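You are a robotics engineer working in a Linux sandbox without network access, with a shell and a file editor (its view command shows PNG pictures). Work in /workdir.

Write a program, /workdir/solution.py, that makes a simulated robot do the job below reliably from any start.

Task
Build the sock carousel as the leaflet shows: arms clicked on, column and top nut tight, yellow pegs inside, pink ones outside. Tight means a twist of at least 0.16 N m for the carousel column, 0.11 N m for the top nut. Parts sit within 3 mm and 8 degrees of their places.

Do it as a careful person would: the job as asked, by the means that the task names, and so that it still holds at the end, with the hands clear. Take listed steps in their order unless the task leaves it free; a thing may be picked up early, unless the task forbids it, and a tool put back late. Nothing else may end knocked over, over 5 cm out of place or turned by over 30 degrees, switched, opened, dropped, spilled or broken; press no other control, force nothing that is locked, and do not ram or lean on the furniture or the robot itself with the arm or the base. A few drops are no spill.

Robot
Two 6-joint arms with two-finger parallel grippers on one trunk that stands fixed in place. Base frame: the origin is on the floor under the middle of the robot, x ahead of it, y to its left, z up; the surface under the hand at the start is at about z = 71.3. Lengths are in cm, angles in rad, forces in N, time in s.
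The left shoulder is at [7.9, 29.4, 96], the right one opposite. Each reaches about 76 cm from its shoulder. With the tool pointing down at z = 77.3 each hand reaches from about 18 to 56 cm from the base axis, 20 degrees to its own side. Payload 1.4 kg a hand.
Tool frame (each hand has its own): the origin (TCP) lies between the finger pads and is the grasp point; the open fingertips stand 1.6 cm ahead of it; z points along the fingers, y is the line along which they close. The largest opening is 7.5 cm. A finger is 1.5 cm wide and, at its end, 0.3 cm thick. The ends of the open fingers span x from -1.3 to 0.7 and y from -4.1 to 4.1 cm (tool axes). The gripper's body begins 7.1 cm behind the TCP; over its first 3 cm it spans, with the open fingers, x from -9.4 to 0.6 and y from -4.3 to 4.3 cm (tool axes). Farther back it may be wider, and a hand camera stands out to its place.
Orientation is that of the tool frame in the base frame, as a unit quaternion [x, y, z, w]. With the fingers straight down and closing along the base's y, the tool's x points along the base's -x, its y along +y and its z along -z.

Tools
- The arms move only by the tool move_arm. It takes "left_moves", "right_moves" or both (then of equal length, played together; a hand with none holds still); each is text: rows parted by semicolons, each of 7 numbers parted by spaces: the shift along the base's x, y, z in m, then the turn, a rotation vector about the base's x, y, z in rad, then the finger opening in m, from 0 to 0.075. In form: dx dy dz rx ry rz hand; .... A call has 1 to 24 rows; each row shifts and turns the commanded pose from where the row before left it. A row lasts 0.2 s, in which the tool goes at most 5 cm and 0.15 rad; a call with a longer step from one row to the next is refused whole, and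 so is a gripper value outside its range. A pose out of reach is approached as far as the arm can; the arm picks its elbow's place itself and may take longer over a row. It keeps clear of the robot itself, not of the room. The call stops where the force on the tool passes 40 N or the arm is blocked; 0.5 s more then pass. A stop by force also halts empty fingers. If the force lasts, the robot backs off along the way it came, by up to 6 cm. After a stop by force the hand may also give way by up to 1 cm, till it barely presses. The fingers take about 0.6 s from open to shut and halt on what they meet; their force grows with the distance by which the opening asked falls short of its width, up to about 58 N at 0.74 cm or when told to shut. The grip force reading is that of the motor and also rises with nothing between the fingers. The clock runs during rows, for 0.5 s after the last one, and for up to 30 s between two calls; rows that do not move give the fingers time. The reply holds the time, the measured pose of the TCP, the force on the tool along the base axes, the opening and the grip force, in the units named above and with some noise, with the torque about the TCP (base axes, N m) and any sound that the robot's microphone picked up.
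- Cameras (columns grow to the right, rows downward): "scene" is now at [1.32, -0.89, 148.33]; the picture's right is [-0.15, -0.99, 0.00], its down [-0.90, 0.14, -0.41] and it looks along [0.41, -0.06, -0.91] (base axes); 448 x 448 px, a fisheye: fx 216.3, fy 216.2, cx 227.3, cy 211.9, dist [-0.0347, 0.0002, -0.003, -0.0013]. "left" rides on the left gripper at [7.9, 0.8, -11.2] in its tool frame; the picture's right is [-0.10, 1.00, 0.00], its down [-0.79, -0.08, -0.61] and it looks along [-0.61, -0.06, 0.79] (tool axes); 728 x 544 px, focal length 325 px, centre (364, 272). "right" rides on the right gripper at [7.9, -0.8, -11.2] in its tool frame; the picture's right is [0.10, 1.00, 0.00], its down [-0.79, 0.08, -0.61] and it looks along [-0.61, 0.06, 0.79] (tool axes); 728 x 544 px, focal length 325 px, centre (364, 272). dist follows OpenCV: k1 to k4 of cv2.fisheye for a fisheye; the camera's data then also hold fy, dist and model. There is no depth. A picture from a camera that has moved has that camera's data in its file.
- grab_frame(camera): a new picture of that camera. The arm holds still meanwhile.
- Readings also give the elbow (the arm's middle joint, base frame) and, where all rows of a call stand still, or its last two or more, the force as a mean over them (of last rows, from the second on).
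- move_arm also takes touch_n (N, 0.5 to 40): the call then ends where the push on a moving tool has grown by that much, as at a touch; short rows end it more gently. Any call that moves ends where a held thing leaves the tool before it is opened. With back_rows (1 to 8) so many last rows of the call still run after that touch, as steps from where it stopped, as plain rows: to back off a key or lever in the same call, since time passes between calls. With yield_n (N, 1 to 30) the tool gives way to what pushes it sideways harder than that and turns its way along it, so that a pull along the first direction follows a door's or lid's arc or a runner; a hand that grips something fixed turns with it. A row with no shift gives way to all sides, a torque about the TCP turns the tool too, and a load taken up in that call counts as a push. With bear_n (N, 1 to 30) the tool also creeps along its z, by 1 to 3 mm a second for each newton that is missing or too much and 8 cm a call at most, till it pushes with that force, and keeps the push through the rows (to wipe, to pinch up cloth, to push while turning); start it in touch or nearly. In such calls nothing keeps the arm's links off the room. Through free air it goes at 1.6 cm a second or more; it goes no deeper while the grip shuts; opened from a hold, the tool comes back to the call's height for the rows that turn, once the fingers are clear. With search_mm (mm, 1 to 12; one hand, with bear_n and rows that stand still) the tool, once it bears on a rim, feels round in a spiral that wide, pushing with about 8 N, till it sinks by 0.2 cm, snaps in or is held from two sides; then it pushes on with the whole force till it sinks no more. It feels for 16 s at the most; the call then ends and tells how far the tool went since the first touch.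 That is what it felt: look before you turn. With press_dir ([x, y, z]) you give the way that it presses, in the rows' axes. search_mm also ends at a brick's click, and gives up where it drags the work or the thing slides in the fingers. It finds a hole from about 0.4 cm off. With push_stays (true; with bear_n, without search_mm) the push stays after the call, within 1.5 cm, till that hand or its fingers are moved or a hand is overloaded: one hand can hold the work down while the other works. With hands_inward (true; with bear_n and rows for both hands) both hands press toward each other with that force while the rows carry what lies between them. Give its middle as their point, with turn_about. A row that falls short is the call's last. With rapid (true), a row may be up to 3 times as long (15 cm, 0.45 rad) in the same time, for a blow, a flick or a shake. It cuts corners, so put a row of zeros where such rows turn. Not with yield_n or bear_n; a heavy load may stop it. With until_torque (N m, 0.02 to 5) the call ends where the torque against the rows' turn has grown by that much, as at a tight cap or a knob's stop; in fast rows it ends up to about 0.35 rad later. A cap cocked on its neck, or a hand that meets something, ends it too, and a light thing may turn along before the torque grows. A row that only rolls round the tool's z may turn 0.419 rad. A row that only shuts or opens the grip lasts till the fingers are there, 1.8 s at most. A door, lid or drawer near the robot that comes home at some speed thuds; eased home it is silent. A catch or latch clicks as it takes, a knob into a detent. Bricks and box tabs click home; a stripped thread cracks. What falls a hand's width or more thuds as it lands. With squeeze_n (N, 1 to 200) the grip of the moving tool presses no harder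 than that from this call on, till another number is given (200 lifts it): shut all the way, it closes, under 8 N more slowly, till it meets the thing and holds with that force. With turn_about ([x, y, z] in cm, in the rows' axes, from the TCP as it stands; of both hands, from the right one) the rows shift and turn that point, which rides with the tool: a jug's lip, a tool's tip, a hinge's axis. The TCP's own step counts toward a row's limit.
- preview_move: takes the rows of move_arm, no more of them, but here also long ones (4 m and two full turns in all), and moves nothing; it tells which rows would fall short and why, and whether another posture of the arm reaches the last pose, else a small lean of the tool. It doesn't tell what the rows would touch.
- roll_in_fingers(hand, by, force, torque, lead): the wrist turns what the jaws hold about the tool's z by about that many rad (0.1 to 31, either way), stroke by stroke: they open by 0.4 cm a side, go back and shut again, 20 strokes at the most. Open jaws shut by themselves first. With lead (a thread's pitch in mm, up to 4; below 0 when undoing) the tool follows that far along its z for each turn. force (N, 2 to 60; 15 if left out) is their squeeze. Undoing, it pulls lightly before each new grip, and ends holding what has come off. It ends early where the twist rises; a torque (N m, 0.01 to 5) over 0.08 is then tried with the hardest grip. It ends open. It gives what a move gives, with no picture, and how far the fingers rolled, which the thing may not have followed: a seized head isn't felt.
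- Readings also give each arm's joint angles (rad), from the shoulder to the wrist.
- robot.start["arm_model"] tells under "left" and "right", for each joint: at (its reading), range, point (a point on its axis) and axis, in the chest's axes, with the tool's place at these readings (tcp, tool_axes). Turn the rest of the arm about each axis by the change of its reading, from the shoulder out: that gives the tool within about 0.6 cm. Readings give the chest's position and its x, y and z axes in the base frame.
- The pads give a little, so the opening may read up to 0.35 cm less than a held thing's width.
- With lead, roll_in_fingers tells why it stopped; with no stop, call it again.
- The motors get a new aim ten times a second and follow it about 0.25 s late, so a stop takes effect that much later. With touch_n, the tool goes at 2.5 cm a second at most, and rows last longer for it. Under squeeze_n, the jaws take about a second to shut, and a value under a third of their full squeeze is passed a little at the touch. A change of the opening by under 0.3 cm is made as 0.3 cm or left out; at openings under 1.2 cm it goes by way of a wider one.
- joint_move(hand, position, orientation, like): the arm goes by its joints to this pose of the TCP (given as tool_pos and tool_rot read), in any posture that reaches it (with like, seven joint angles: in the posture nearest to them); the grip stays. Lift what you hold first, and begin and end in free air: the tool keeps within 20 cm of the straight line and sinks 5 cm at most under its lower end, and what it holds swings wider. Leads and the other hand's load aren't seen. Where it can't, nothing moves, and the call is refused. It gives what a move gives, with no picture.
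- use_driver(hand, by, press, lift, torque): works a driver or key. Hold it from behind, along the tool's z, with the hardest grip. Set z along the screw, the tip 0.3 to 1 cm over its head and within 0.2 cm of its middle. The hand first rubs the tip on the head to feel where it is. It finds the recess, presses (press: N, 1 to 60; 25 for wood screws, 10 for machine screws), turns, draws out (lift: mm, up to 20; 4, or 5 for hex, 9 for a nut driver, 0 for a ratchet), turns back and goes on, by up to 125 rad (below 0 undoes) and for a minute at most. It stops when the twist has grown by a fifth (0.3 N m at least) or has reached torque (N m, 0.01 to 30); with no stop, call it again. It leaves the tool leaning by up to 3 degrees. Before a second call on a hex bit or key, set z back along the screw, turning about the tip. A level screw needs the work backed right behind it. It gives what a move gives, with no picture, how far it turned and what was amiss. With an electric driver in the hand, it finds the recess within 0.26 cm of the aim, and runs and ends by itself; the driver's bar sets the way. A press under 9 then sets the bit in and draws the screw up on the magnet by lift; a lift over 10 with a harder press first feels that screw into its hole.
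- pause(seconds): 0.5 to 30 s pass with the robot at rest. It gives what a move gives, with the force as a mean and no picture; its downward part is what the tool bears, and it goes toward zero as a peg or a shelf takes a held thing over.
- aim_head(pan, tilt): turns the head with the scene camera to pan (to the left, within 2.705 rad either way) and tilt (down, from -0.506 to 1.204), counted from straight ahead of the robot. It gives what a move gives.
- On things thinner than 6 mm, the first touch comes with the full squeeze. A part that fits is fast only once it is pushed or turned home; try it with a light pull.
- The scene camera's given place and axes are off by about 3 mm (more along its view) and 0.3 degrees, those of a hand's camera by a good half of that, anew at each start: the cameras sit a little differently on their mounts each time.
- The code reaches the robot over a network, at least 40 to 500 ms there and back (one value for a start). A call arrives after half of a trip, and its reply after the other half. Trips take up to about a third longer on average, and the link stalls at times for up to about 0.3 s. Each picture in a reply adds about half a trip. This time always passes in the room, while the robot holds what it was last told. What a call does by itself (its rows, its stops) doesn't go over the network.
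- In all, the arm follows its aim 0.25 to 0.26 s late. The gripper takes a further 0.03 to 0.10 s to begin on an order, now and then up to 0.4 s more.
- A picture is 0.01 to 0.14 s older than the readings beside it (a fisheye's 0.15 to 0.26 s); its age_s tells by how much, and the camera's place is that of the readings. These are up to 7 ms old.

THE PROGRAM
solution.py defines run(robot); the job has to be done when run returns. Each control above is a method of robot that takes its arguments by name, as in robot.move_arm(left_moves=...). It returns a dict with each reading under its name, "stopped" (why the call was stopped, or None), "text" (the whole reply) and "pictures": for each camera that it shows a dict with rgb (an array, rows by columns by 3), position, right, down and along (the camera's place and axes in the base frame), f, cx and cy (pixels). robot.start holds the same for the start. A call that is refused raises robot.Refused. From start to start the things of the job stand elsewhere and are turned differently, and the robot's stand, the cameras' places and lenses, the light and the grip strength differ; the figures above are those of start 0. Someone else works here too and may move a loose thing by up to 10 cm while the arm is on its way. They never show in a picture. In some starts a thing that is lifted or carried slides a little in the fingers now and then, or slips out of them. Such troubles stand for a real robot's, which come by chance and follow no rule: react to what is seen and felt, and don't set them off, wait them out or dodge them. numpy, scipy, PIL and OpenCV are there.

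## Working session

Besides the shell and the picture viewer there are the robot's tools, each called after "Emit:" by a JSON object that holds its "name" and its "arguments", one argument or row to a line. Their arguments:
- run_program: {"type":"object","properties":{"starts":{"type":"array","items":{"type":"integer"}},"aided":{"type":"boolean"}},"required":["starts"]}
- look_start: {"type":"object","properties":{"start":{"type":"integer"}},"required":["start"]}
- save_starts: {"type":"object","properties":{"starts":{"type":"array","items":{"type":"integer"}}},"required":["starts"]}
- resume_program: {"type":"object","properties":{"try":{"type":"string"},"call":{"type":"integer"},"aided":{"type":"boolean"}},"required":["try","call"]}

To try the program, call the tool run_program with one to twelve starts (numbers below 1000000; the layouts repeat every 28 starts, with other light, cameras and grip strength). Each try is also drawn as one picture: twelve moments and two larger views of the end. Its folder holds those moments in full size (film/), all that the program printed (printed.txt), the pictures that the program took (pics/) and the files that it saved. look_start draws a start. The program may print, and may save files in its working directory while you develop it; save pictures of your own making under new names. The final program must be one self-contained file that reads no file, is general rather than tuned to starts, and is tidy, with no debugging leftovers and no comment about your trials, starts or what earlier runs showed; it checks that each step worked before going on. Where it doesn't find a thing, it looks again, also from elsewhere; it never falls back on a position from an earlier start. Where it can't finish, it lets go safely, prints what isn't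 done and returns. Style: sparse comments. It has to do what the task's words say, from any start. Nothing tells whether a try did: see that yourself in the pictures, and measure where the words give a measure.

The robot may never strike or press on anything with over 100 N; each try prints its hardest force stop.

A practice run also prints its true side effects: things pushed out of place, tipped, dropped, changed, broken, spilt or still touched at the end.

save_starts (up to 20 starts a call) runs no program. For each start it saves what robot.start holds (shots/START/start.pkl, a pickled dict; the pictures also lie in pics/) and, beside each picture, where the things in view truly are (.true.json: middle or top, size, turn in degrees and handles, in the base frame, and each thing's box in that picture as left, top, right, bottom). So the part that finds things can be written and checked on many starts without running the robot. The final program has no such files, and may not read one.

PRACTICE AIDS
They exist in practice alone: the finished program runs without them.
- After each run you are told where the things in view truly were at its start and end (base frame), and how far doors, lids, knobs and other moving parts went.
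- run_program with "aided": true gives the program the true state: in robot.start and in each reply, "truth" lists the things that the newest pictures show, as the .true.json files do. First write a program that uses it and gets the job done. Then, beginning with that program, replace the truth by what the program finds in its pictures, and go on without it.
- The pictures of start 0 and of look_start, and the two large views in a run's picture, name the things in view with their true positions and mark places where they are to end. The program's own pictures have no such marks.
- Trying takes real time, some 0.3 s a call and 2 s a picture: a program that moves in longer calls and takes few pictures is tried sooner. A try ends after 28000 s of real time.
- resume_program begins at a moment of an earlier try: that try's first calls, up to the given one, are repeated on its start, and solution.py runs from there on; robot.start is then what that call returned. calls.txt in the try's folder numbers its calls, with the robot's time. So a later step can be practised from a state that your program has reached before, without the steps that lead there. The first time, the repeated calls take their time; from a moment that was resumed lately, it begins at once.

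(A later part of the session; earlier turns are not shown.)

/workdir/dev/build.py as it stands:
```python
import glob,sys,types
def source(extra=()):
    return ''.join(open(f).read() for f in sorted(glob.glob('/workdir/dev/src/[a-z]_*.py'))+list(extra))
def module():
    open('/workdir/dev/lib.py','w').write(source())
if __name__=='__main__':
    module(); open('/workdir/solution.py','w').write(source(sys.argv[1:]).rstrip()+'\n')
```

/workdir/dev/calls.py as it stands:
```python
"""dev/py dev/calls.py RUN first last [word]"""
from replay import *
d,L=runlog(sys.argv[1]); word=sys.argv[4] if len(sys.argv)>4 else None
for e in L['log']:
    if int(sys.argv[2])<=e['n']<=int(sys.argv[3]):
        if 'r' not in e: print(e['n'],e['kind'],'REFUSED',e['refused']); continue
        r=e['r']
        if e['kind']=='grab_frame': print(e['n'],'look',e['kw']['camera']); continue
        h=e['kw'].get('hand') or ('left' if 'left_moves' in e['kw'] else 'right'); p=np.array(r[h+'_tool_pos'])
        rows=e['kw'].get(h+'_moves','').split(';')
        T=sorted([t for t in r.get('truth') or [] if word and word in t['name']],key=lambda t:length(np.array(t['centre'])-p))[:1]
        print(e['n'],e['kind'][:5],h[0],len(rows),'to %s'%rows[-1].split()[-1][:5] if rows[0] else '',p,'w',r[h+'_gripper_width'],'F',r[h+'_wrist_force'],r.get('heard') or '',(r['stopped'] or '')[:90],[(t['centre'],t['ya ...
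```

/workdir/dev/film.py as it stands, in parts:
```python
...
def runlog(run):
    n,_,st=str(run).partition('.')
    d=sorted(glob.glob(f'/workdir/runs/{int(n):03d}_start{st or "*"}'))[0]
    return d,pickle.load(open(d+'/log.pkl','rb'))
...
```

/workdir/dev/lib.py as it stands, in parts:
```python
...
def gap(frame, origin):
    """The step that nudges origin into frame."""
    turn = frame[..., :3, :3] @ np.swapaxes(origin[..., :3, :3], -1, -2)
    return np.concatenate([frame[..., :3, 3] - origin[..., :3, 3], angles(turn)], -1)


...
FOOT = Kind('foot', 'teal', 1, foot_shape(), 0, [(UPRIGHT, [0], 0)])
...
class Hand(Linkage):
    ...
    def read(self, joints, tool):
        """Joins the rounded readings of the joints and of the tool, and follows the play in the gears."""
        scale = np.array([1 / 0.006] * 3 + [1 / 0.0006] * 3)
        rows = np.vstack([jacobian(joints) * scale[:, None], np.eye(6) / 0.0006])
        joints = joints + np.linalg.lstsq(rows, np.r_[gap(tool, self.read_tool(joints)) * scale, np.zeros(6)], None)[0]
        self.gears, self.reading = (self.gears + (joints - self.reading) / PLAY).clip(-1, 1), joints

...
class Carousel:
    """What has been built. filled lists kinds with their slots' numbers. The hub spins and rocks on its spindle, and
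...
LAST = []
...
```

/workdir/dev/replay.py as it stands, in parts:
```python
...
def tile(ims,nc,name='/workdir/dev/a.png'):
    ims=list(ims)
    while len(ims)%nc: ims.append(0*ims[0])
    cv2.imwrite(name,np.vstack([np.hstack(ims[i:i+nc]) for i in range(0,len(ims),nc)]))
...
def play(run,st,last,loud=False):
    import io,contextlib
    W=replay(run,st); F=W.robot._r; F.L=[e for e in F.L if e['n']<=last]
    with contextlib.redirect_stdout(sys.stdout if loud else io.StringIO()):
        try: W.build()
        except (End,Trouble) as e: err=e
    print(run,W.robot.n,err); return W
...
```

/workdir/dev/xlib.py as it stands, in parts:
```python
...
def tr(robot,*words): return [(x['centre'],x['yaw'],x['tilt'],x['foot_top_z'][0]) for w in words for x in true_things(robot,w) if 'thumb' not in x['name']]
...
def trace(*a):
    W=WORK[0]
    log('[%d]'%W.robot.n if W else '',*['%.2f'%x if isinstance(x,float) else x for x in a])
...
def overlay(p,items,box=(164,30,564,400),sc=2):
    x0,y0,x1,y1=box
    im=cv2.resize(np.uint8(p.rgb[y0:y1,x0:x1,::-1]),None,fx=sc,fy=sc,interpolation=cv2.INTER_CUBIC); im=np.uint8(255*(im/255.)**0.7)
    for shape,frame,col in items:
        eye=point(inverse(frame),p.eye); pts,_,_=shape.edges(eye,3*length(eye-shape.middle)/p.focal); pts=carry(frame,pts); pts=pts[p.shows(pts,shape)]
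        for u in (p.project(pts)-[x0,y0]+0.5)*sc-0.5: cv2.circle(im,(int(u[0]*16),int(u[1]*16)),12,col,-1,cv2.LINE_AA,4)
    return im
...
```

View /workdir/dev/a.png

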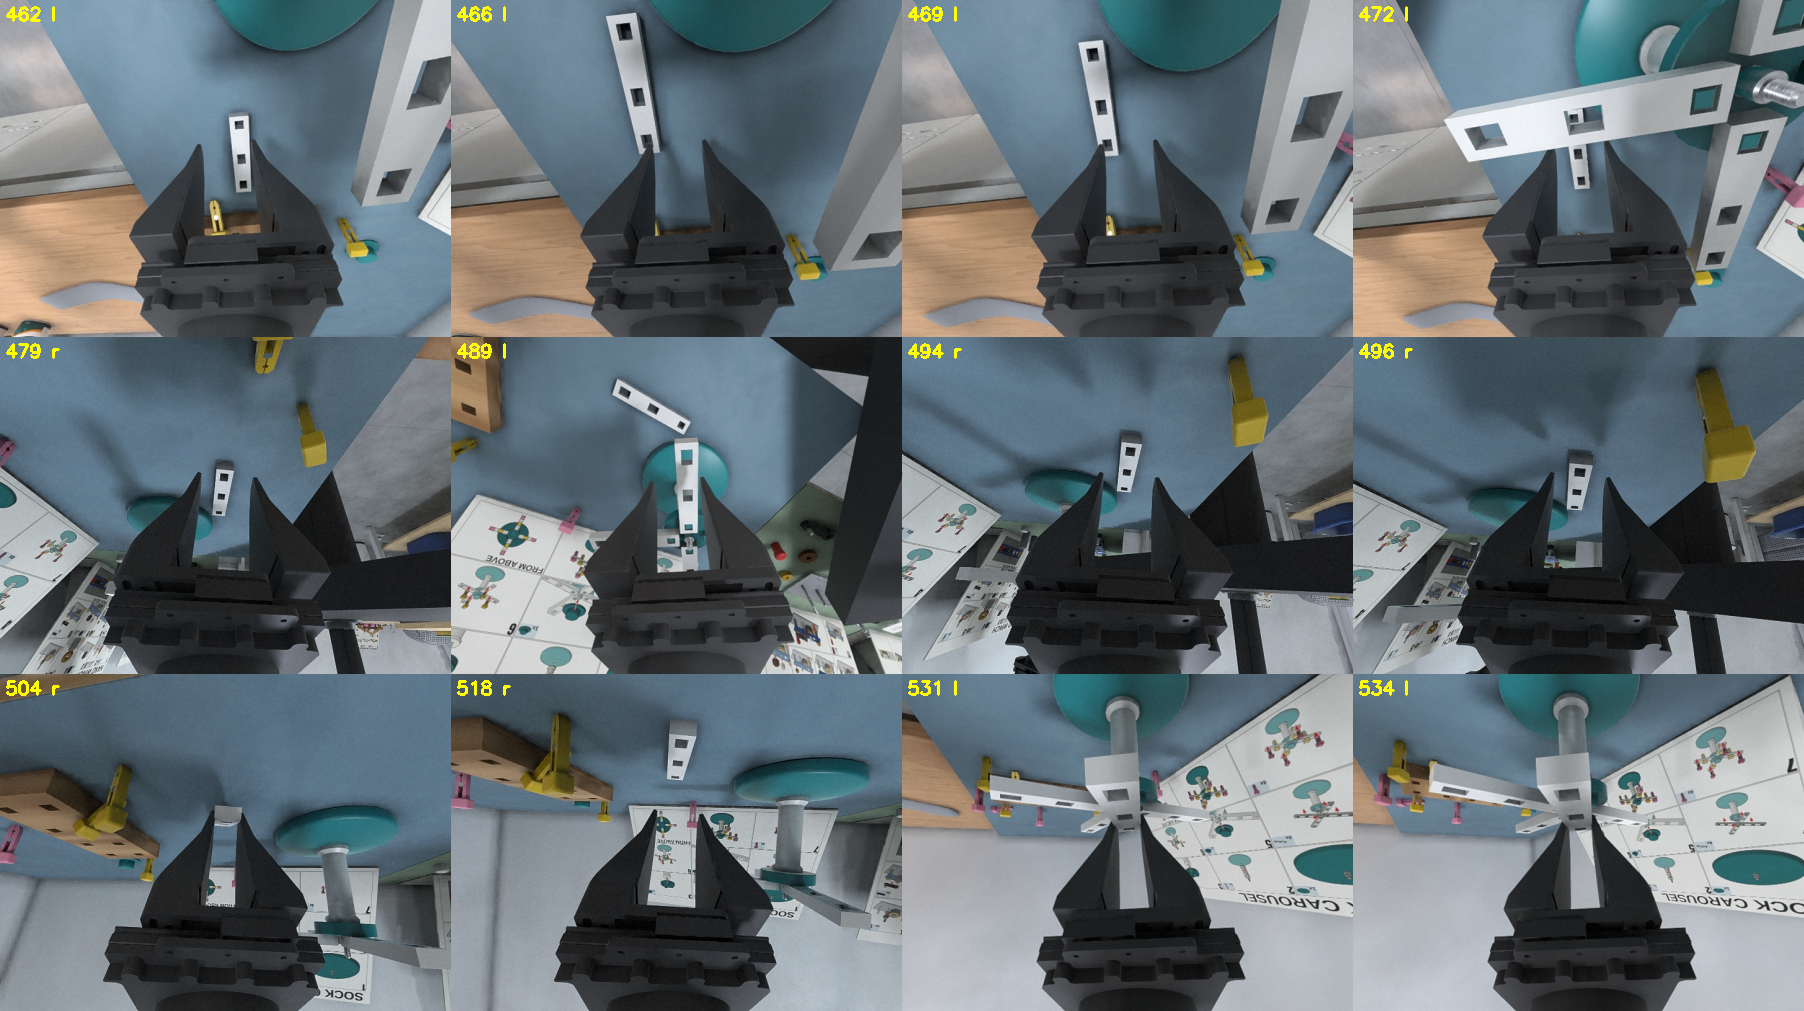

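```bash
cd /workdir && cat dev/src/c_vision.py
```

```text
# ---------------------------------------------------------------- pictures

def finger_shape(side):
    def level(back, front, thickness, z):
        return oblong((front - back) / 2, thickness / 2, z, (front + back) / 2, side * thickness / 2)
    return (Shape().solid(level(-2.2, 0.6, 0.6, 0), level(-0.7, 0.45, 0.3, 1.6))
            .solid(level(-4.0, 0.65, 1.3, -2), level(-2.2, 0.6, 0.6, 0))
            .solid(level(-6.3, 0.7, 2.6, -4), level(-4.0, 0.65, 1.3, -2))
            .solid(level(-10, 0.7, 2.6, -8), level(-10, 0.7, 2.6, -5.3), level(-6.3, 0.7, 2.6, -4)))


FINGERS = {side: finger_shape(side) for side in (-1, 1)}
PALM = Shape().solid(oblong(5.5, 5, -12, -4.8), oblong(5.5, 5, -5.7, -4.8))


def camera_pose(shot):
    frame = pose(shot['position'])
    u, _, v = np.linalg.svd(np.array([shot['right'], shot['down'], shot['along']]).T)
    frame[:3, :3] = u @ v
    return frame


def grow(mask, pixels):
    size = 2 * abs(int(pixels)) + 1
    kernel = cv2.getStructuringElement(cv2.MORPH_ELLIPSE, (size, size))
    return (cv2.dilate if pixels > 0 else cv2.erode)(mask.astype(np.uint8), kernel) > 0


TINTS = {'yellow': (0.75, 0.75, -1.5), 'pink': (1.5, -1.5, 0)}


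class Picture:
    """A pinhole picture with its colour masks. clear lies outside the outlines of all its covers; free also has what
    shows in front of them by its other colour; props is where a known part is seen."""

    def __init__(self, rgb, camera, focal, centre, grey):
        self.rgb, self.camera, self.focal, self.centre = rgb.astype(np.float32), camera, focal, np.array(centre)
        self.size = np.array(rgb.shape[1::-1])
        smooth = cv2.GaussianBlur(self.rgb, (0, 0), 0.8) * (grey.mean() / grey) + 3
        red, blue = np.log(smooth[..., 0] / smooth[..., 1]), np.log(smooth[..., 2] / smooth[..., 1])
        light = smooth.mean(2)
        table = (red < -0.1) & (red > -0.33) & (blue > 0.03)
        self.light = np.median(light[table]) if table.mean() > 0.02 else 2 * grey.mean()
        self.masks = {'table': table, 'teal': red < -0.42, 'pink': (red > 0.17) & (blue > 0.02),
                      'yellow': (blue < -0.3) & (blue + 2.2 * red < -0.2),
                      'wood': (red > 0.12) & (blue < -0.18) & (blue + 2.2 * red > -0.2),
                      'white': (np.abs(red) < 0.085) & (np.abs(blue) < 0.09) & (light > 0.8 * self.light)}
        self.free = self.clear = np.ones(table.shape, bool)
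        self.props = ~self.free
        self.covers, self.view, self.gamma = [], None, 2.7

    @property
    def eye(self):
        return self.camera[:3, 3]

    def project(self, points):
        local = (points - self.eye) @ self.camera[:3, :3]
        return local[..., :2] / np.maximum(local[..., 2:], 0.5) * self.focal + self.centre

    def index(self, points):
        pixels = np.round(self.project(points)).astype(int).clip(0, self.size - 1)
        return pixels[..., 1], pixels[..., 0]

    def depth(self, points):
        return (points - self.eye) @ self.camera[:3, 2]

    def cast(self, pixel, height):
        ray = self.camera[:3, :3] @ np.r_[(pixel - self.centre) / self.focal, 1]
        return self.eye + ray * (height - self.eye[2]) / min(ray[2], -1e-3)

    def shows(self, points, skip=None):
        pixels = self.project(points)
        shown = ((pixels >= 4) & (pixels < self.size - 4)).all(-1) & (self.depth(points) > 2)
        doubtful = np.flatnonzero(shown)[~self.clear[tuple(pixels[shown].astype(int).T[::-1])]]
        for shape, frame, margin in self.covers:
            if len(doubtful) and shape is not skip:
                back = inverse(frame)
                shown[doubtful] &= ~shape.hides(carry(back, points[doubtful]), point(back, self.eye), margin)
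        return shown

    def draw(self, shape, frame, corner=(0, 0), size=None, scale=1.0, holes=False):
        """The outline of a shape, filled, in a window of the picture."""
        mask = np.zeros(tuple(self.size if size is None else size)[::-1], np.uint8)

        def fill(points, value):
            points = carry(frame, points)
            if self.depth(points).max() > 0.5:
                pixels = (self.project(points) - corner + 0.5) * scale - 0.5
                cv2.fillConvexPoly(mask, cv2.convexHull(np.int32(pixels.clip(-5000, 5000) * 16)), value, cv2.LINE_8, 4)
        for solid in shape.solids:
            fill(solid, 1)
        for rim, facing in shape.holes if holes else ():
            if (self.eye - point(frame, rim[0])) @ frame[:3, :3] @ facing > 0:
                fill(rim, 0)
        return mask > 0

    def window(self, shape, frame, margin):
        pixels = self.project(carry(frame, shape.corners)).clip(-300, self.size + 300)
        corner = np.floor(pixels.min(0) - margin).astype(int)
        return corner, np.ceil(pixels.max(0) + margin).astype(int) - corner

    def cover(self, shape, frame, margin):
        outside = ~grow(self.draw(shape, frame), 1.5 + abs(margin) * self.focal / 10)
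        self.covers, self.clear = self.covers + [(shape, frame, margin)], self.clear & outside
        for colour in ('yellow', 'pink', 'teal', 'white'):
            if shape.colour not in (None, colour):
                outside = outside | self.masks[colour]
        self.free, self.props = self.free & outside, self.props | ~outside if shape.colour else self.props

    def covered(self, bodies, margin):
        twin = copy.copy(self)
        for shape, frame in bodies:
            twin.cover(shape, frame, margin)
        return twin

    def tinted(self, colour):
        """For the pegs' colours, a twin that shows how much there is of it rather than light and shade."""
        twin = copy.copy(self)
        if colour in TINTS:
            twin.rgb, twin.gamma = np.dstack([self.rgb @ np.float32(TINTS[colour])] * 3), 1
        return twin

    def cover_hand(self, tool, opening):
        self.cover(PALM, tool, 0.2)
        for side, finger in FINGERS.items():
            self.cover(finger, tool @ pose(side * opening / 2 * Y), 0.13)


def crop(image, corner, size):
    return cv2.warpAffine(image.astype(np.float32), np.float32([[1, 0, -corner[0]], [0, 1, -corner[1]]]),
                          (int(size[0]), int(size[1])), flags=cv2.INTER_NEAREST)


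def find_edges(picture, pixels, normals, reach):
    """Distance along each normal to the nearest strong edge, and its strength. Blur is even only in linear light."""
    steps = np.arange(-reach - 2, reach + 2.01, 0.5)
    along = np.c_[-normals[:, 1], normals[:, 0]]
    profile = 0
    for side in (-1, 0, 1):
        at = np.float32(pixels[:, None] + steps[:, None] * normals[:, None] + side * along[:, None])
        profile = profile + cv2.remap(picture.rgb, at[..., 0], at[..., 1], cv2.INTER_LINEAR) / 3
    rise, steps = length(profile[:, 4:] - profile[:, :-4]) * 95 / picture.light, steps[2:-2]
    peak = np.zeros_like(rise)
    peak[:, 1:-1] = (rise[:, 1:-1] >= rise[:, :-2]) & (rise[:, 1:-1] > rise[:, 2:])
    best = (rise * peak * np.exp(-0.8 * (steps / reach) ** 2)).argmax(1).clip(1, len(steps) - 2)
    rows, linear = np.arange(len(best)), profile ** picture.gamma
    a, b, c = (length(linear[rows, best + k + 4] - linear[rows, best + k]) for k in (-1, 0, 1))
    return steps[best] + (0.25 * (a - c) / np.minimum(a - 2 * b + c, -1e-6)).clip(-0.8, 0.8), (rise * peak)[rows, best]


def edge_rows(picture, shape, frame, reach):
    """For each visible edge point: its miss in pixels, how a nudge of the shape moves it, strength and share."""
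    eye = point(inverse(frame), picture.eye)
    points, directions, share = shape.edges(eye, 4 * length(eye - shape.middle) / picture.focal)
    points, directions = carry(frame, points), directions @ frame[:3, :3].T
    keep = picture.shows(points, shape)
    if keep.sum() < 6:
        return np.zeros(0), np.zeros((0, 6)), np.zeros(0), np.zeros(0)
    points, directions = points[keep], directions[keep]
    pixels = picture.project(points)
    along = unit(picture.project(points + 1e-3 * directions) - pixels)
    normals = np.c_[-along[:, 1], along[:, 0]]
    miss, strength = find_edges(picture, pixels, normals, reach)
    slope = np.c_[normals * picture.focal, -(normals * (pixels - picture.centre)).sum(1)]
    slope = slope / picture.depth(points)[:, None] @ picture.camera[:3, :3].T
    return miss, np.c_[slope, np.cross(points - frame[:3, 3], slope)], strength, share[keep]


def stiffness(spread, axes=np.eye(3)):
    return both(axes) @ np.diag(1.0 / np.square(spread)) @ both(axes).T


@dataclass
class Fit:
    """frame with the information and pull of the edges about it, and the share of edges that were met."""
    frame: np.ndarray
    information: np.ndarray
    pull: np.ndarray
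    met: float
    count: float


def fit(pictures, shape, start, prior, centre=None, reaches=(5, 4, 3, 2, 2)):
    """Moves a shape from start until its edges lie on those of the pictures; prior holds it to centre."""
    frame, centre = start, start if centre is None else centre
    for reach in reaches:
        miss, rows, strength, share = map(np.concatenate, zip(*(edge_rows(p, shape, frame, reach) for p in pictures)))
        step, rest = np.zeros(6), miss
        for _ in range(4):
            weight = share * np.minimum(strength / 25, 1) ** 2 / (1 + (3 * rest / reach) ** 2) ** 2
            information, pull = rows.T @ (rows * weight[:, None]), rows.T @ (weight * miss)
            step = np.linalg.solve(information + prior, pull + prior @ gap(centre, frame))
            rest = miss - rows @ step
        frame = nudge(frame, step)
    met = (share * (np.abs(rest) < 0.9) * np.minimum(strength / 15, 1)).sum() / (share.sum() + 1)
    return Fit(frame, information, pull - information @ step, met, share.sum())


def agreement(picture, shape, frame, reach):
    """How well the shape's edges, as they stand, lie on edges of the picture."""
    miss, _, strength, share = edge_rows(picture, shape, frame, reach)
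    return (share * np.tanh(strength / 15) * np.exp(-2 * (miss / reach) ** 2)).sum() / (share.sum() + 10)


def coverage(picture, kind, frame):
    """Shares of the outline that are in view and of the right colour, and of its border that is so too or is known ground."""
    if picture.depth(carry(frame, kind.shape.corners)).min() < 2:
        return 0, 0, 0, 0
    corner, size = picture.window(kind.shape, frame, 8)
    body = picture.draw(kind.shape, frame, corner, size)
    core = grow(picture.draw(kind.shape, frame, corner, size, holes=True), -1)
    border = grow(body, 5) & ~grow(body, 2)
    free, colour, table, props = (crop(mask, corner, size) > 0 for mask in
                                  (picture.free, picture.masks[kind.colour], picture.masks['table'], picture.props))

    def share(mask, region):
        return (mask & region).sum() / (region.sum() + 1e-3)
    return share(free, body), share(colour, core & free), share(colour, border & free), share(table | props, border & (free | props))


def match_outline(picture, kind, frames, evidence, reach):
    """Slides each pose's outline over the evidence; gives the best score and shift in pixels for each."""
    middle = picture.project(point(frames[0], kind.shape.middle))
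    extent = max(np.abs(picture.project(carry(frame, kind.shape.corners)) - middle).max() for frame in frames[::2])
    scale = min(1.0, 30 / extent)
    half, reach = int(extent * scale) + 5, int(reach * scale) + 2
    corner = middle + 0.5 - (half + reach) / scale
    warp = np.float32([[scale, 0, (0.5 - corner[0]) * scale - 0.5], [0, scale, (0.5 - corner[1]) * scale - 0.5]])
    patch = cv2.warpAffine(evidence, warp, (2 * (half + reach),) * 2)
    found = []
    for frame in frames:
        body = picture.draw(kind.shape, frame, corner + reach / scale, (2 * half, 2 * half), scale, holes=True)
        border = grow(body, 3) & ~body
        template = np.float32(body / (body.sum() + 1) - border / (border.sum() + 1))
        _, score, _, best = cv2.minMaxLoc(cv2.matchTemplate(patch, template, cv2.TM_CCORR))
        found.append((score, (np.array(best) - reach) / scale))
    return found


def snap(picture, kind, frame, reach):
    """Slides a pose sideways by up to reach, until its outline covers the part's colour."""
    colour, table = (picture.masks[name] & picture.free for name in (kind.colour, 'table'))
    middle = point(frame, kind.shape.middle)
    if picture.depth(carry(frame, kind.shape.corners)).min() < 2:
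        return frame
    (score, shift), = match_outline(picture, kind, [frame], np.float32(colour + 0.45 * ~(colour | table)),
                                    reach * picture.focal / picture.depth(middle))
    return shifted(frame, picture.cast(picture.project(middle) + shift, middle[2]) - middle) if score > 0.4 else frame


@dataclass
class Sighting:
    kind: Kind
    frame: np.ndarray
    fit: Fit
    score: float
    seen: float
    vote: float
    perched: bool
    part: 'Part' = None


def lying_at(kind, rest, yaw, place, lift=0.0):
    frame = kind.shape.on_table(about(Z, yaw) @ rest)
    return shifted(frame, (place - point(frame, kind.shape.middle)) * (X + Y) + lift * Z)


def in_block(picture, place):
    return any(shape is BLOCK.shape and (np.abs(point(inverse(frame), place)) < shape.corners.max(0) - 0.9)[:2].all()
               for shape, frame, _ in picture.covers)


def guesses(picture, kind, evidence, pixel, reach, area, perched):
    every_yaw = max((turns for _, turns, _ in kind.rests), key=len)
    for rest, turns, handicap in [(tilt, every_yaw, 0.12) for tilt in kind.perches] if perched else kind.rests:
        height = point(kind.shape.on_table(rest), kind.shape.middle)[2]
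        lift = max(0, TABLE + 2.4 - height) if perched else 0
        place = picture.cast(pixel, height + lift)
        if not kind.shape.radius + 1 < picture.depth(place) < (40 if perched else 150):
            continue
        first = lying_at(kind, rest, 0, place, lift)
        if not 0.3 < area / (picture.draw(kind.shape, first).sum() + 1) < 6:
            continue
        frames = pose(place) @ about(Z, np.array(turns)) @ pose(-place) @ first
        found = match_outline(picture, kind, frames, evidence, reach)
        best = np.argmax([score for score, _ in found])
        if found[best][0] > 0.35:
            middle = pixel + found[best][1]
            if rest is UPRIGHT and kind in PEGS.values() and in_block(picture, picture.cast(middle, height + BLOCK_FLOOR)):
                lift = BLOCK_FLOOR
            frame = lying_at(kind, rest, turns[best], picture.cast(middle, height + lift), lift)
            yield frame, handicap
            if kind is COLUMN and len(turns) > 1:
                yield lying_at(kind, rest, turns[best] + PI, point(frame @ END_FOR_END, kind.shape.middle), lift), handicap


END_FOR_END = pose(COLLAR_TOP * Z, PI * X)
COLUMN_BODY = Shape().solid(ring(1.65, 0), ring(1.65, COLLAR_TOP))


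def spindle_sign(picture, frame):
    """Positive if the column's thin spindle is seen where this pose has it, negative if it is seen to be missing."""
    axis = carry(frame, np.outer(np.linspace(COLLAR_TOP + 0.15, SPINDLE_TOP - 0.2, 12), Z))
    lanes = axis + np.outer([0, -0.5, 0.5], unit(np.cross(frame[:3, 2], axis[0] - picture.eye)))[:, None]
    index, pixels, masks = picture.index(lanes), picture.project(lanes), picture.masks
    hidden = grow(picture.draw(COLUMN_BODY, frame), 1) | masks['pink'] | masks['yellow'] | masks['wood']
    shown = (picture.shows(lanes.reshape(-1, 3)).reshape(3, -1) & ~hidden[index]).all(0)
    along = unit(pixels[0, -1] - pixels[0, 0])
    miss, strength = find_edges(picture, pixels[1:].reshape(-1, 2), np.tile([-along[1], along[0]], (24, 1)), 2.5)
    edges = (np.tanh(strength / 20) * np.exp(-(miss / 2) ** 2)).reshape(2, -1).sum(0)
    return shown @ (edges - 0.7 - 0.5 * (masks['table'] | masks['teal'])[index][0]) / max(shown.sum(), 6)


def match_holes(picture, frame):
    """An arm's pose near frame, perhaps end for end, in which its bright top and dark holes match best."""
    grid = np.dstack(np.meshgrid(np.arange(-80, 81), np.arange(-24, 25), ARM_TOP * 10)) / 10
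    face = np.abs(grid[12:-12, 28:-28, :2])
    pattern = np.float32((face < [ARM_END, 0.85]).all(2)) * 0.6 + 0.4
    for rim, _ in ARM.shape.holes:
        pattern[(np.abs(grid[12:-12, 28:-28] - rim.mean(0)) <= np.ptp(rim, axis=0) / 2 + 0.01).all(2)] = 0
    options = []
    for trial in frame @ about(Z, np.linspace(-0.2, 0.2, 11)):
        spots = carry(trial, grid)
        at = np.float32(picture.project(spots))
        light = cv2.remap(picture.rgb, at[..., 0], at[..., 1], cv2.INTER_LINEAR).min(2)
        shown = picture.free[picture.index(spots)] & (light > 0)
        light = np.float32(np.where(shown, light, 0.8 * np.percentile(light * shown, 90)))
        for flip in (0, 1):
            scores = cv2.matchTemplate(light, pattern[:, ::1 - 2 * flip].copy(), cv2.TM_CCOEFF)
            _, score, _, best = cv2.minMaxLoc(scores)
            options.append((score, trial @ pose([best[0] / 10 - 2.8, best[1] / 10 - 1.2, 0], PI * flip * Z)))
    return max(options, key=lambda option: option[0])[1]


def judge(picture, kind, guess, handicap, slack, perched=False):
    """Fits and scores a guess; one that is perched may take any height and tilt."""
    guess, give = match_holes(picture, guess) if kind is ARM else guess, slack + 2 * perched
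    prior = stiffness([1 + perched, 1 + perched, 0.03 + give, *[0.005 + give / 12] * 2, 0.3])
    result = fit([picture], kind.shape, guess, prior, reaches=(7, 6) * perched + (5, 4, 3, 2, 2))
    seen, inside, outside, ground = coverage(picture, kind, result.frame)
    score = (inside - outside + result.met) / 2 - handicap - max(0, 0.25 - ground) * 2 - max(0, 0.7 - seen)
    score -= 0.03 * ((result.frame[2, 3] - guess[2, 3]) / (0.1 + give)) ** 2
    score -= 0.2 * perched * max(0, TABLE - 0.5 - carry(result.frame, kind.shape.corners)[:, 2].min())
    vote = 0.0
    if kind is COLUMN and guess[2, 2] < 0.5:
        vote = spindle_sign(picture, result.frame) - spindle_sign(picture, result.frame @ END_FOR_END)
    middle = point(result.frame, kind.shape.middle)
    place = picture.cast(picture.project(middle), point(guess, kind.shape.middle)[2])
    frame = about(Z, gap(result.frame, guess)[5]) @ guess
    frame = result.frame if perched else shifted(frame, place - point(frame, kind.shape.middle))
    return Sighting(kind, frame, result, score + 0.1 * min(vote, 0), seen, vote, perched)


def detect(picture, room, slack, kinds, strays):
    """The parts that rest on the table in a picture whose camera is known to within slack; strays may also be perched."""
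    sightings = []
    for colour in dict.fromkeys(kind.colour for kind in kinds):
        mask = picture.masks[colour] & picture.free
        if colour == 'white':
            mask &= ~picture.draw(LEAFLET, room.leaflet)
        mask = grow(grow(grow(mask, 1), -2), 1)
        evidence = np.float32(mask) + 0.45 * (~picture.free | picture.masks['pink'] | picture.masks['yellow']) * ~mask
        evidence = cv2.GaussianBlur(np.float32(evidence), (0, 0), 0.7)
        for _ in range(3):
            count, labels, boxes, centres = cv2.connectedComponentsWithStats(np.uint8(mask))
            for k in range(1, count):
                area, blob, options = boxes[k, 4], labels == k, []
                if area < 50 or not room.holds(picture.cast(centres[k], TABLE + 1), -1.5 - 2 * slack):
                    continue
                for perched, kind in [(False, kind) for kind in kinds] + [(True, kind) for kind in strays]:
                    if kind.colour == colour and not (perched and any(option.score > 0.8 for option in options)):
                        options += [judge(picture, kind, guess, handicap, slack, perched) for guess, handicap
                                    in guesses(picture, kind, evidence, centres[k], boxes[k, 2:4].max() / 2, area, perched)]
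                best = max((one for one in options if not one.perched or min(one.seen, one.fit.met) > 0.72),
                           key=lambda option: option.score, default=None)
                if best and best.score > 0.5 and room.holds(best.frame[:3, 3], -0.5 - 2 * slack):
                    sightings.append(best)
                    taken = grow(picture.draw(best.kind.shape, best.fit.frame), 3)
                    evidence[taken] = np.minimum(evidence[taken], 0.3)
                    blob &= taken
                mask &= ~blob
            mask = grow(grow(mask, -2), 2)
    return sightings


# ---------------------------------------------------------------- the room

def plan_view(shot, scale=6):
    """The fisheye's picture as a pinhole would take it that looks straight down."""
    fisheye = camera_pose(shot)
    eye = fisheye[:3, 3]
    xs, ys = np.meshgrid(np.arange(125, -5, -1 / scale), np.arange(70, -100, -1 / scale), indexing='ij')
    local = (np.dstack([xs, ys, np.full_like(xs, TABLE)]) - eye) @ fisheye[:3, :3]
    off_axis = np.arctan2(length(local[..., :2]), local[..., 2])
    bent = off_axis * (1 + sum(k * off_axis ** (2 * i + 2) for i, k in enumerate(shot['dist'])))
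    at = np.float32(unit(local[..., :2]) * bent[..., None] * [shot['f'], shot['fy']]
                    + [shot['cx'] - 0.5, shot['cy'] - 0.5])
    rgb = cv2.remap(shot['rgb'], at[..., 0], at[..., 1], cv2.INTER_CUBIC)
    camera = pose(eye)
    camera[:3, :3] = np.array([-Y, -X, -Z]).T
    colours = shot['rgb'].reshape(-1, 3).astype(float)
    grey = np.median(colours[colours.mean(1) > np.percentile(colours.mean(1), 70)], 0)
    return Picture(rgb, camera, scale * (eye[2] - TABLE), ((70 - eye[1]) * scale, (125 - eye[0]) * scale), grey)


LEAFLET_HALF, LEAFLET_DEPTH, LEAFLET_TOP = 21.0, 19.3, 26.5
LEAFLET = Shape().solid(oblong(10, LEAFLET_HALF + 0.4, 0, 9.8), oblong(0.5, LEAFLET_HALF + 0.4, LEAFLET_TOP, LEAFLET_DEPTH))


class Room:
    """The table, with x toward the wall behind it, and the leaflet that leans on that wall, from its front edge."""

    def __init__(self, plan):
        blue = cv2.blur(np.float32(plan.masks['table'] | plan.masks['teal']), (9, 9)) > 0.5
        count, labels, boxes, _ = cv2.connectedComponentsWithStats(np.uint8(grow(grow(blue, -5), 5)))
        if count < 2:
            raise Trouble('the table is not in view')
        rows, columns = np.nonzero(labels[::2, ::2] == 1 + boxes[1:, 4].argmax())
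        rays = np.c_[(2 * np.c_[columns, rows] - plan.centre) / plan.focal, np.ones(len(rows))]
        points = plan.eye + rays @ plan.camera[:3, :3].T * (plan.eye[2] - TABLE)
        middle, sides, turn = cv2.minAreaRect(np.float32(points[:, :2]))
        self.table = pose([*middle, TABLE], wrap(np.radians(turn) + PI / 2 * (sides[0] > sides[1]), PI) * Z)
        self.low, self.high = np.percentile(carry(inverse(self.table), points)[:, :2], [0.1, 99.9], 0)
        self.leaflet = self.find_leaflet(plan)

    def find_leaflet(self, plan):
        def border(inset):
            rise = np.array([1, 0, LEAFLET_TOP / LEAFLET_DEPTH])
            corners = [inset * X + (LEAFLET_HALF - inset) * side * Y for side in (1, -1)]
            return np.vstack([np.linspace(*corners, 60)] + [np.linspace(at, at + 6 * rise, 15) for at in corners])
        paper = cv2.GaussianBlur(np.float32(plan.masks['white']) - plan.masks['table'], (0, 0), 2)
        best = self.table @ pose([self.high[0] - LEAFLET_DEPTH, 0, 0])
        for pace, across in ((1, 50), (0.2, 6)):
            steps = np.array(list(product(range(-4, 5), range(-across, across + 1), range(-4, 5)))) * pace
            frames = best @ pose(steps * (X + Y), np.outer(steps[:, 2], 0.03 * Z))
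            inner, outer = (paper[plan.index(carry(frames, border(inset)))].mean(1) for inset in (0.7, -0.7))
            best = frames[np.argmax(inner - outer)]
        return best

    def holds(self, points, margin):
        """Whether these places lie on the open table, at least margin from its rim and from the leaflet."""
        top, sheet = ((points - frame[:3, 3]) @ frame[:3, :2] for frame in (self.table, self.leaflet))
        within = ((top > self.low + margin) & (top < self.high - margin)).all(-1)
        return within & ((sheet[..., 0] < -margin) | (np.abs(sheet[..., 1]) > LEAFLET_HALF + margin))


class Trouble(Exception):
    pass


class NoWay(Trouble):
    pass
```

```bash
cd /workdir && ls runs/059_start35/state* runs/059_start10/state* runs/058_start35/state* | tr '\n' ' '; grep -n "carousel is not" runs/05[5-9]*/trace.txt; cat > /tmp/t.py <<'E'
from replay import *
ims=[]
for run,st,call in (('59.35',124,135),('59.10',106,None)):
    if call is None:
        import re
        call=int(re.findall(r'\[(\d+)\] TROUBLE the carousel',open(runlog(run)[0]+'/trace.txt').read())[0])
    keep={}
    old=Carousel.locate
    def loc(s,p,turn=0.0):
        keep['p']=p; keep['f']=s.frame.copy(); return old(s,p,turn)
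    Carousel.locate=loc
    W=play(run,st,call); Carousel.locate=old
    p=keep['p']; print(LAST[0].met,LAST[0].count,gap(LAST[0].frame,keep['f']), tr(W.robot,'foot'), keep['f'][:3,3])
    ims.append(overlay(p,[(FOOT.shape,keep['f'],(0,0,255)),(FOOT.shape,LAST[0].frame,(0,255,255))],(64,0,664,300),2))
tile(ims,1)
E
dev/py /tmp/t.py
```

```text
runs/058_start35/state_160.pkl runs/058_start35/state_268.pkl runs/058_start35/state_300.pkl runs/058_start35/state_327.pkl runs/058_start35/state_357.pkl runs/058_start35/state_422.pkl runs/058_start35/state_43.pkl runs/058_start35/state_456.pkl runs/058_start35/state_534.pkl runs/058_start35/state_617.pkl runs/058_start35/state_653.pkl runs/058_start35/state_67.pkl runs/058_start35/state_691.pkl runs/058_start35/state_739.pkl runs/058_start35/state_800.pkl runs/058_start35/state_828.pkl runs/058_start35/state_860.pkl runs/058_start35/state_87.pkl runs/058_start35/state_927.pkl runs/059_start10/state_1013.pkl runs/059_start10/state_1045.pkl runs/059_start10/state_106.pkl runs/059_start10/state_188.pkl runs/059_start10/state_279.pkl runs/059_start10/state_318.pkl runs/059_start10/state_365.pkl runs/059_start10/state_411.pkl runs/059_start10/state_44.pkl runs/059_start10/state_453.pkl runs/059_start10/state_465.pkl runs/059_start10/state_476.pkl runs/059_start10/state_496.pkl runs/059_start10/state_503.pkl runs/059_start10/state_529.pkl runs/059_start10/state_554.pkl runs/059_start10/state_636.pkl runs/059_start10/state_64.pkl runs/059_start10/state_682.pkl runs/059_start10/state_747.pkl runs/059_start10/state_804.pkl runs/059_start10/state_83.pkl runs/059_start10/state_845.pkl runs/059_start10/state_889.pkl runs/059_start10/state_922.pkl runs/059_start10/state_993.pkl runs/059_start35/state_124.pkl runs/059_start35/state_204.pkl runs/059_start35/state_261.pkl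 runs/059_start35/state_322.pkl runs/059_start35/state_361.pkl runs/059_start35/state_410.pkl runs/059_start35/state_430.pkl runs/059_start35/state_44.pkl runs/059_start35/state_456.pkl runs/059_start35/state_65.pkl runs/059_start35/state_99.pkl runs/055_start10/trace.txt:34:[114] TROUBLE the carousel is not where it was
runs/055_start10/trace.txt:35:[121] TROUBLE the carousel is not where it was
runs/055_start10/trace.txt:38:[128] TROUBLE the carousel is not where it was
runs/055_start10/trace.txt:39:[135] TROUBLE the carousel is not where it was
runs/055_start10/trace.txt:40:[142] TROUBLE the carousel is not where it was
runs/055_start10/trace.txt:41:[149] TROUBLE the carousel is not where it was
runs/055_start10/trace.txt:42:[156] TROUBLE the carousel is not where it was
runs/055_start10/trace.txt:43:[163] TROUBLE the carousel is not where it was
runs/055_start7/trace.txt:36:[124] TROUBLE the carousel is not where it was
runs/055_start7/trace.txt:37:[131] TROUBLE the carousel is not where it was
runs/055_start7/trace.txt:38:[137] TROUBLE the carousel is not where it was
runs/055_start7/trace.txt:39:[143] TROUBLE the carousel is not where it was
runs/055_start7/trace.txt:40:[150] TROUBLE the carousel is not where it was
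runs/055_start7/trace.txt:41:[156] TROUBLE the carousel is not where it was
runs/055_start7/trace.txt:42:[161] TROUBLE the carousel is not where it was
runs/055_start7/trace.txt:43:[167] TROUBLE the carousel is not where it was
runs/056_start12/trace.txt:241:[389] TROUBLE the carousel is not where it was
runs/056_start15/trace.txt:303:[551] TROUBLE the carousel is not where it was
runs/058_start17/trace.txt:541:[762] TROUBLE the carousel is not where it was
runs/058_start35/trace.txt:26:[99] TROUBLE the carousel is not where it was
runs/059_start10/trace.txt:36:[118] TROUBLE the carousel is not where it was
runs/059_start35/trace.txt:44:[135] TROUBLE the carousel is not where it was
runs/059_start35/trace.txt:304:[534] TROUBLE the carousel is not where it was
59.35 135 
0.2598175047188347 102.49898487645714 [ 0.01  0.06 -0.04  0.   -0.   -0.  ] [([36.9, 9.7, 75.8], -64.0, 0, 74.0)] [36.3   9.54 74.  ]
59.10 118 
0.2939354011894478 95.89784786671385 [ 0.46  0.19  0.19 -0.   -0.01  0.  ] [([39.4, 8.0, 75.8], -93.0, 0, 74.0)] [39.75  7.9  74.  ]
```

View /workdir/dev/a.png

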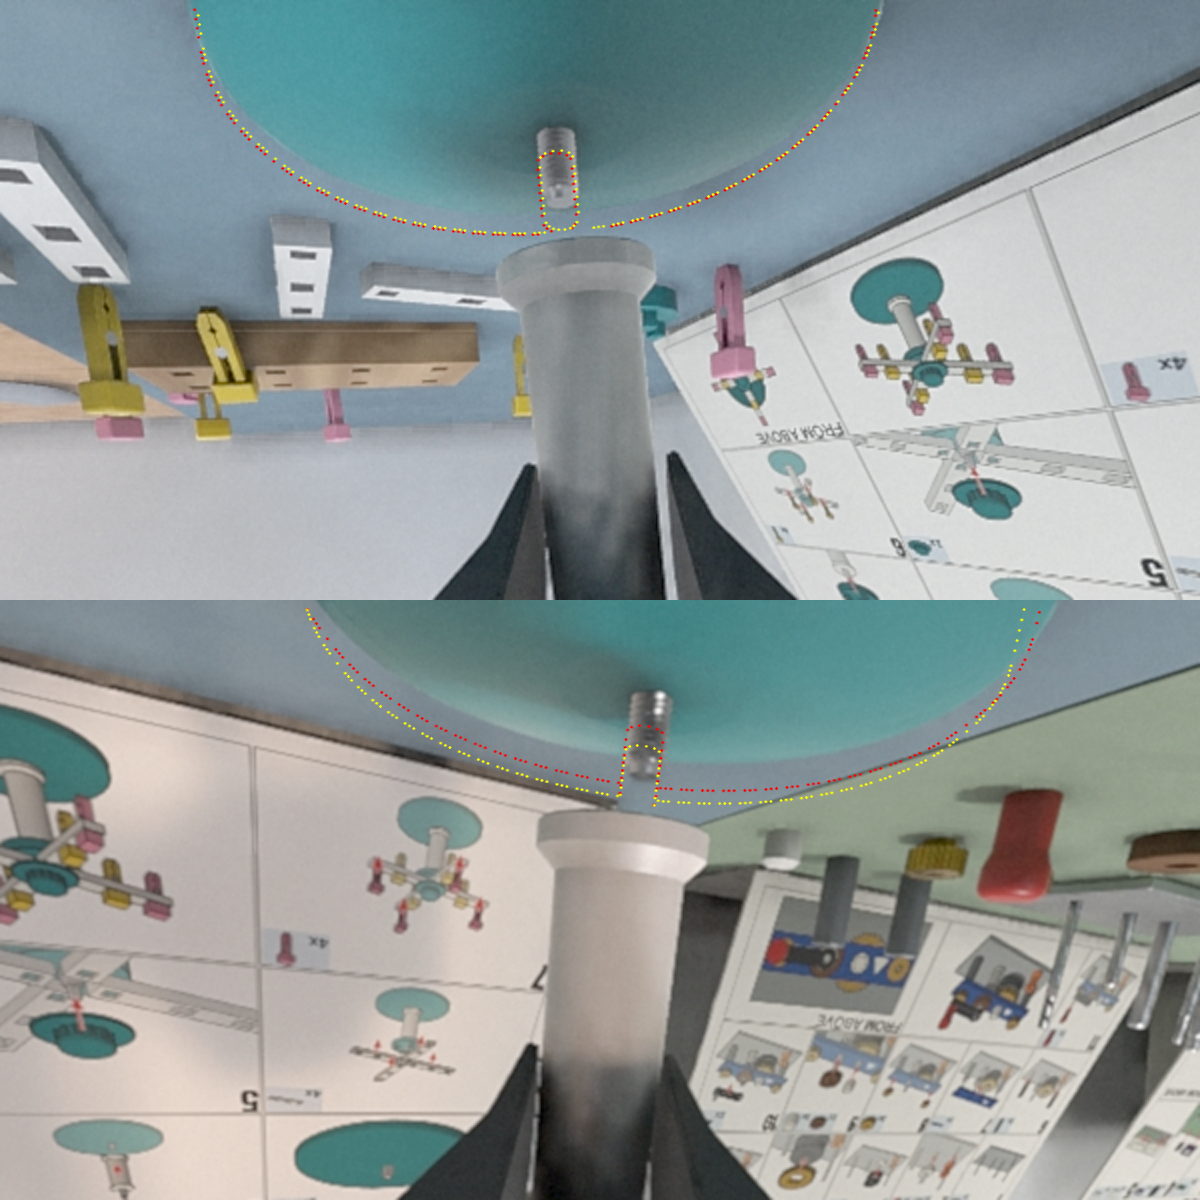

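```bash
cd /workdir && awk -F'[][]' '($2>=339 && $2<=371) || ($2>=590 && $2<=660)' runs/059_start12/trace.txt | cut -c1-200 | head -70; dev/py dev/calls.py 59.12 596 628; dev/py dev/film.py 59.12 "range(594,630)" 4 0.62 "(0,0,728,544)" >/dev/null
```

```text
   [339] met 0.78/47 0.93/553 dz -0.04 spun [0.01 0.05 0.07] [-0.4 -0.3 74.3] [(74.0, 0)] 
[339] inspect arm 2 0.04 met 0.99 118.00 colour 0.94 0.95
[339] move nut 1.40 right [0.91] [0.41] [2.85] 0 [64.36 -2.3  75.02]
[345] confirm nut 0.63 105.52 0.77 1.00 [ 0.02 -0.14  0.03 -0.    0.    0.1 ] [-0.12  0.02  0.03]
[348] confirm nut 0.54 108.00 0.74 1.00 [-0.1   0.31 -0.01 -0.    0.    0.11] [ 0.03 -0.   -0.01]
[349] pick miss [-0.06  0.12 -0.05 -0.    0.01 -0.  ]
[353]    held 0.51 93.00 [1.1  0.03 1.7 ]
   [353] met 0.77/47 0.94/532 dz -0.01 spun [-0.02 -0.04  0.13] [-0.1  0.2 74.4] [(74.0, 0)]  ERR nut lean 52 along -0.17 prior -0.24 lat 0.10
[353]    miss [ 4.17 -5.21 -2.15  0.05  0.    0.  ]
[357]    held 0.50 99.00 [1.18 0.02 1.73]
[357] TROUBLE the nut is not held as it should be
[360]    held 0.60 92.00 [1.1  0.02 1.69]
[364]    land 0.34 0.25 [-1.5 -0.8  1.5]
[365]    land 0.04 0.12 [-1.1 -0.7  3.4]
[366]    land -0.26 0.10 [-2.2 -2.3  3.5]
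[367] set down [([39.3, 1.8, 75.1], 115.0, 1, 74.0)]
[371] move nut 1.06 left [0.52] [0.14] [2.85] 0 [39.26  2.15 75.  ]
   [593] met 0.69/100 0.78/452 dz 0.09 spun [ 0.01  0.03 -0.01] [ 0.2 -0.1 75.1] [(75.0, 0)] 
[593]    arm 0.97 34.00 [ 0.04 -0.01 -0.01 -0.    0.    0.01]
[593] inspect yellow peg 0 0.04 met 0.94 29.89 colour 0.99 0.36
[593] move yellow peg 11.47 left [1.15] [1.66] [1.38] None [71.68  3.71 76.65]
[599] confirm yellow peg 0.79 57.22 0.87 1.00 [-0.05  0.18 -0.1  -0.   -0.    0.  ] [ 0.77  0.14 -0.1 ]
[602] confirm yellow peg 0.67 76.35 0.66 1.00 [-0.24  0.11  0.01 -0.    0.   -0.  ] [-0.1  -0.02  0.01]
[606] pick miss [-0.19  0.24 -0.35  0.01  0.01  0.  ]
[607] TROUBLE the yellow peg is not held properly
[610] move yellow peg 22.00 right [1.26] [0.79] [0.] None [71.93  3.96 76.65]
[616] confirm yellow peg 0.67 77.26 0.00 0.02 [-0.09 -0.06 -0.05 -0.    0.   -0.  ] [ 0.11  0.01 -0.05]
[616] TROUBLE the yellow peg is not where it was
[616] move yellow peg 24.60 right [1.13] [0.64] [0.] None [71.78  3.91 76.65]
[618] confirm yellow peg 0.97 67.56 0.98 1.00 [-0.02  0.33 -0.13  0.   -0.    0.04] [ 0.    0.01 -0.01]
[621] drag from [-0.02  0.02  0.09  0.    0.    0.  ] [-8.1 -3.8  3.7] []
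[622] drag to [-5.62 -4.52 -3.02 -0.03  0.07 -0.  ] [ 5.   2.3 -4.3] [-4.6  -3.86  0.  ]
[624] dragged []
[624] TROUBLE no hand can take hold of the yellow peg
[631] search yellow peg 0 1
[633] search yellow peg 0 1
[635] search yellow peg 0 1
[640] search yellow peg 1 1
[640] TROUBLE no hand can take hold of the yellow peg
[647] search yellow peg 1 1
[647] TROUBLE no hand can take hold of the yellow peg
[654] search yellow peg 0 1
[656] search yellow peg 0 1
596 joint l 1  [ 12.42  47.41 102.22] w 2.58 F [0.5, 1.0, -0.3]   []
597 move_ l 24 to 0.032 [55.65  2.92 89.08] w 3.28 F [-4.6, 2.5, -0.3]   []
598 move_ l 5 to 0.032 [64.25  1.4  81.91] w 3.28 F [-5.8, 3.5, 0.9]   []
599 look left
600 move_ l 9 to 0.032 [68.45  2.88 81.54] w 3.28 F [-7.6, 5.0, 2.7]   []
601 move_ l 4 to 0.032 [68.39  2.94 81.15] w 3.28 F [-7.6, 4.9, 1.4]   []
602 look left
603 move_ l 3 to 0.032 [70.38  3.27 80.42] w 3.28 F [-8.5, 3.4, 2.2]   []
604 move_ l 4 to 0.032 [70.38  3.25 80.39] w 3.28 F [-8.8, 4.8, 1.5]   []
605 move_ l 4 to 0.032 [70.4   3.24 80.32] w 3.28 F [-8.3, 4.6, 1.2]   []
606 move_ l 4 to 0.032 [70.46  3.21 80.19] w 3.25 F [1.4, -1.1, 1.8]   []
607 move_ l 1 to 0.000 [70.48  3.29 80.19] w 1.88 F [3.0, -2.4, 2.2]   []
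608 move_ l 2 to 0.030 [70.45  3.31 80.14] w 3.07 F [-3.3, 2.2, 1.4]   []
609 move_ l 7 to 0.030 [70.35  3.42 83.08] w 3.07 F [-1.7, 0.7, -2.6]   []
610 look left
611 move_ l 24 to 0.030 [ 25.09  42.15 102.11] w 3.07 F [2.9, 1.6, 1.5]   []
612 move_ l 5 to 0.030 [ 12.81  47.22 102.09] w 3.07 F [1.9, 1.2, 1.3]   []
613 joint r 1  [ 12.67 -47.25 102.41] w 2.58 F [-0.4, -0.3, -0.8]   []
614 move_ r 24 to 0.000 [ 71.06 -23.5   88.76] w 0.0 F [-8.1, 0.9, 0.0]   []
615 move_ r 7 to 0.000 [69.95  3.36 84.55] w 0.0 F [-8.7, -2.0, 1.7]   []
616 look right
617 move_ r 21 to 0.000 [70.43  3.08 85.25] w 0.0 F [-8.9, -4.1, 1.1]   []
618 look right
619 move_ r 7 to 0.000 [70.4   3.22 82.4 ] w 0.0 F [-6.7, -2.5, 1.3]   []
620 move_ r 4 to 0.000 [70.41  3.25 82.06] w 0.0 F [-5.1, -0.7, 1.1]   []
621 move_ r 4 to 0.000 [70.41  3.23 80.93] w 0.0 F [-8.1, -3.8, 3.7]   []
622 move_ r 10 to 0.000 [64.89 -1.24 77.89] w 0.0 F [5.0, 2.3, -4.3]   []
623 move_ r 7 to 0.000 [64.94 -1.24 81.35] w 0.0 F [4.0, 2.7, -3.2]   []
624 look right
625 move_ r 24 to 0.000 [ 24.31 -53.56  98.55] w 0.0 F [1.5, -3.1, 1.3]   []
626 move_ r 5 to 0.000 [ 12.73 -47.53 102.21] w 0.0 F [1.4, -2.7, 1.6]   []
627 look scene
628 joint l 1  [ 12.77  47.15 102.1 ] w 3.07 F [0.0, 0.4, 1.0]   []
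```

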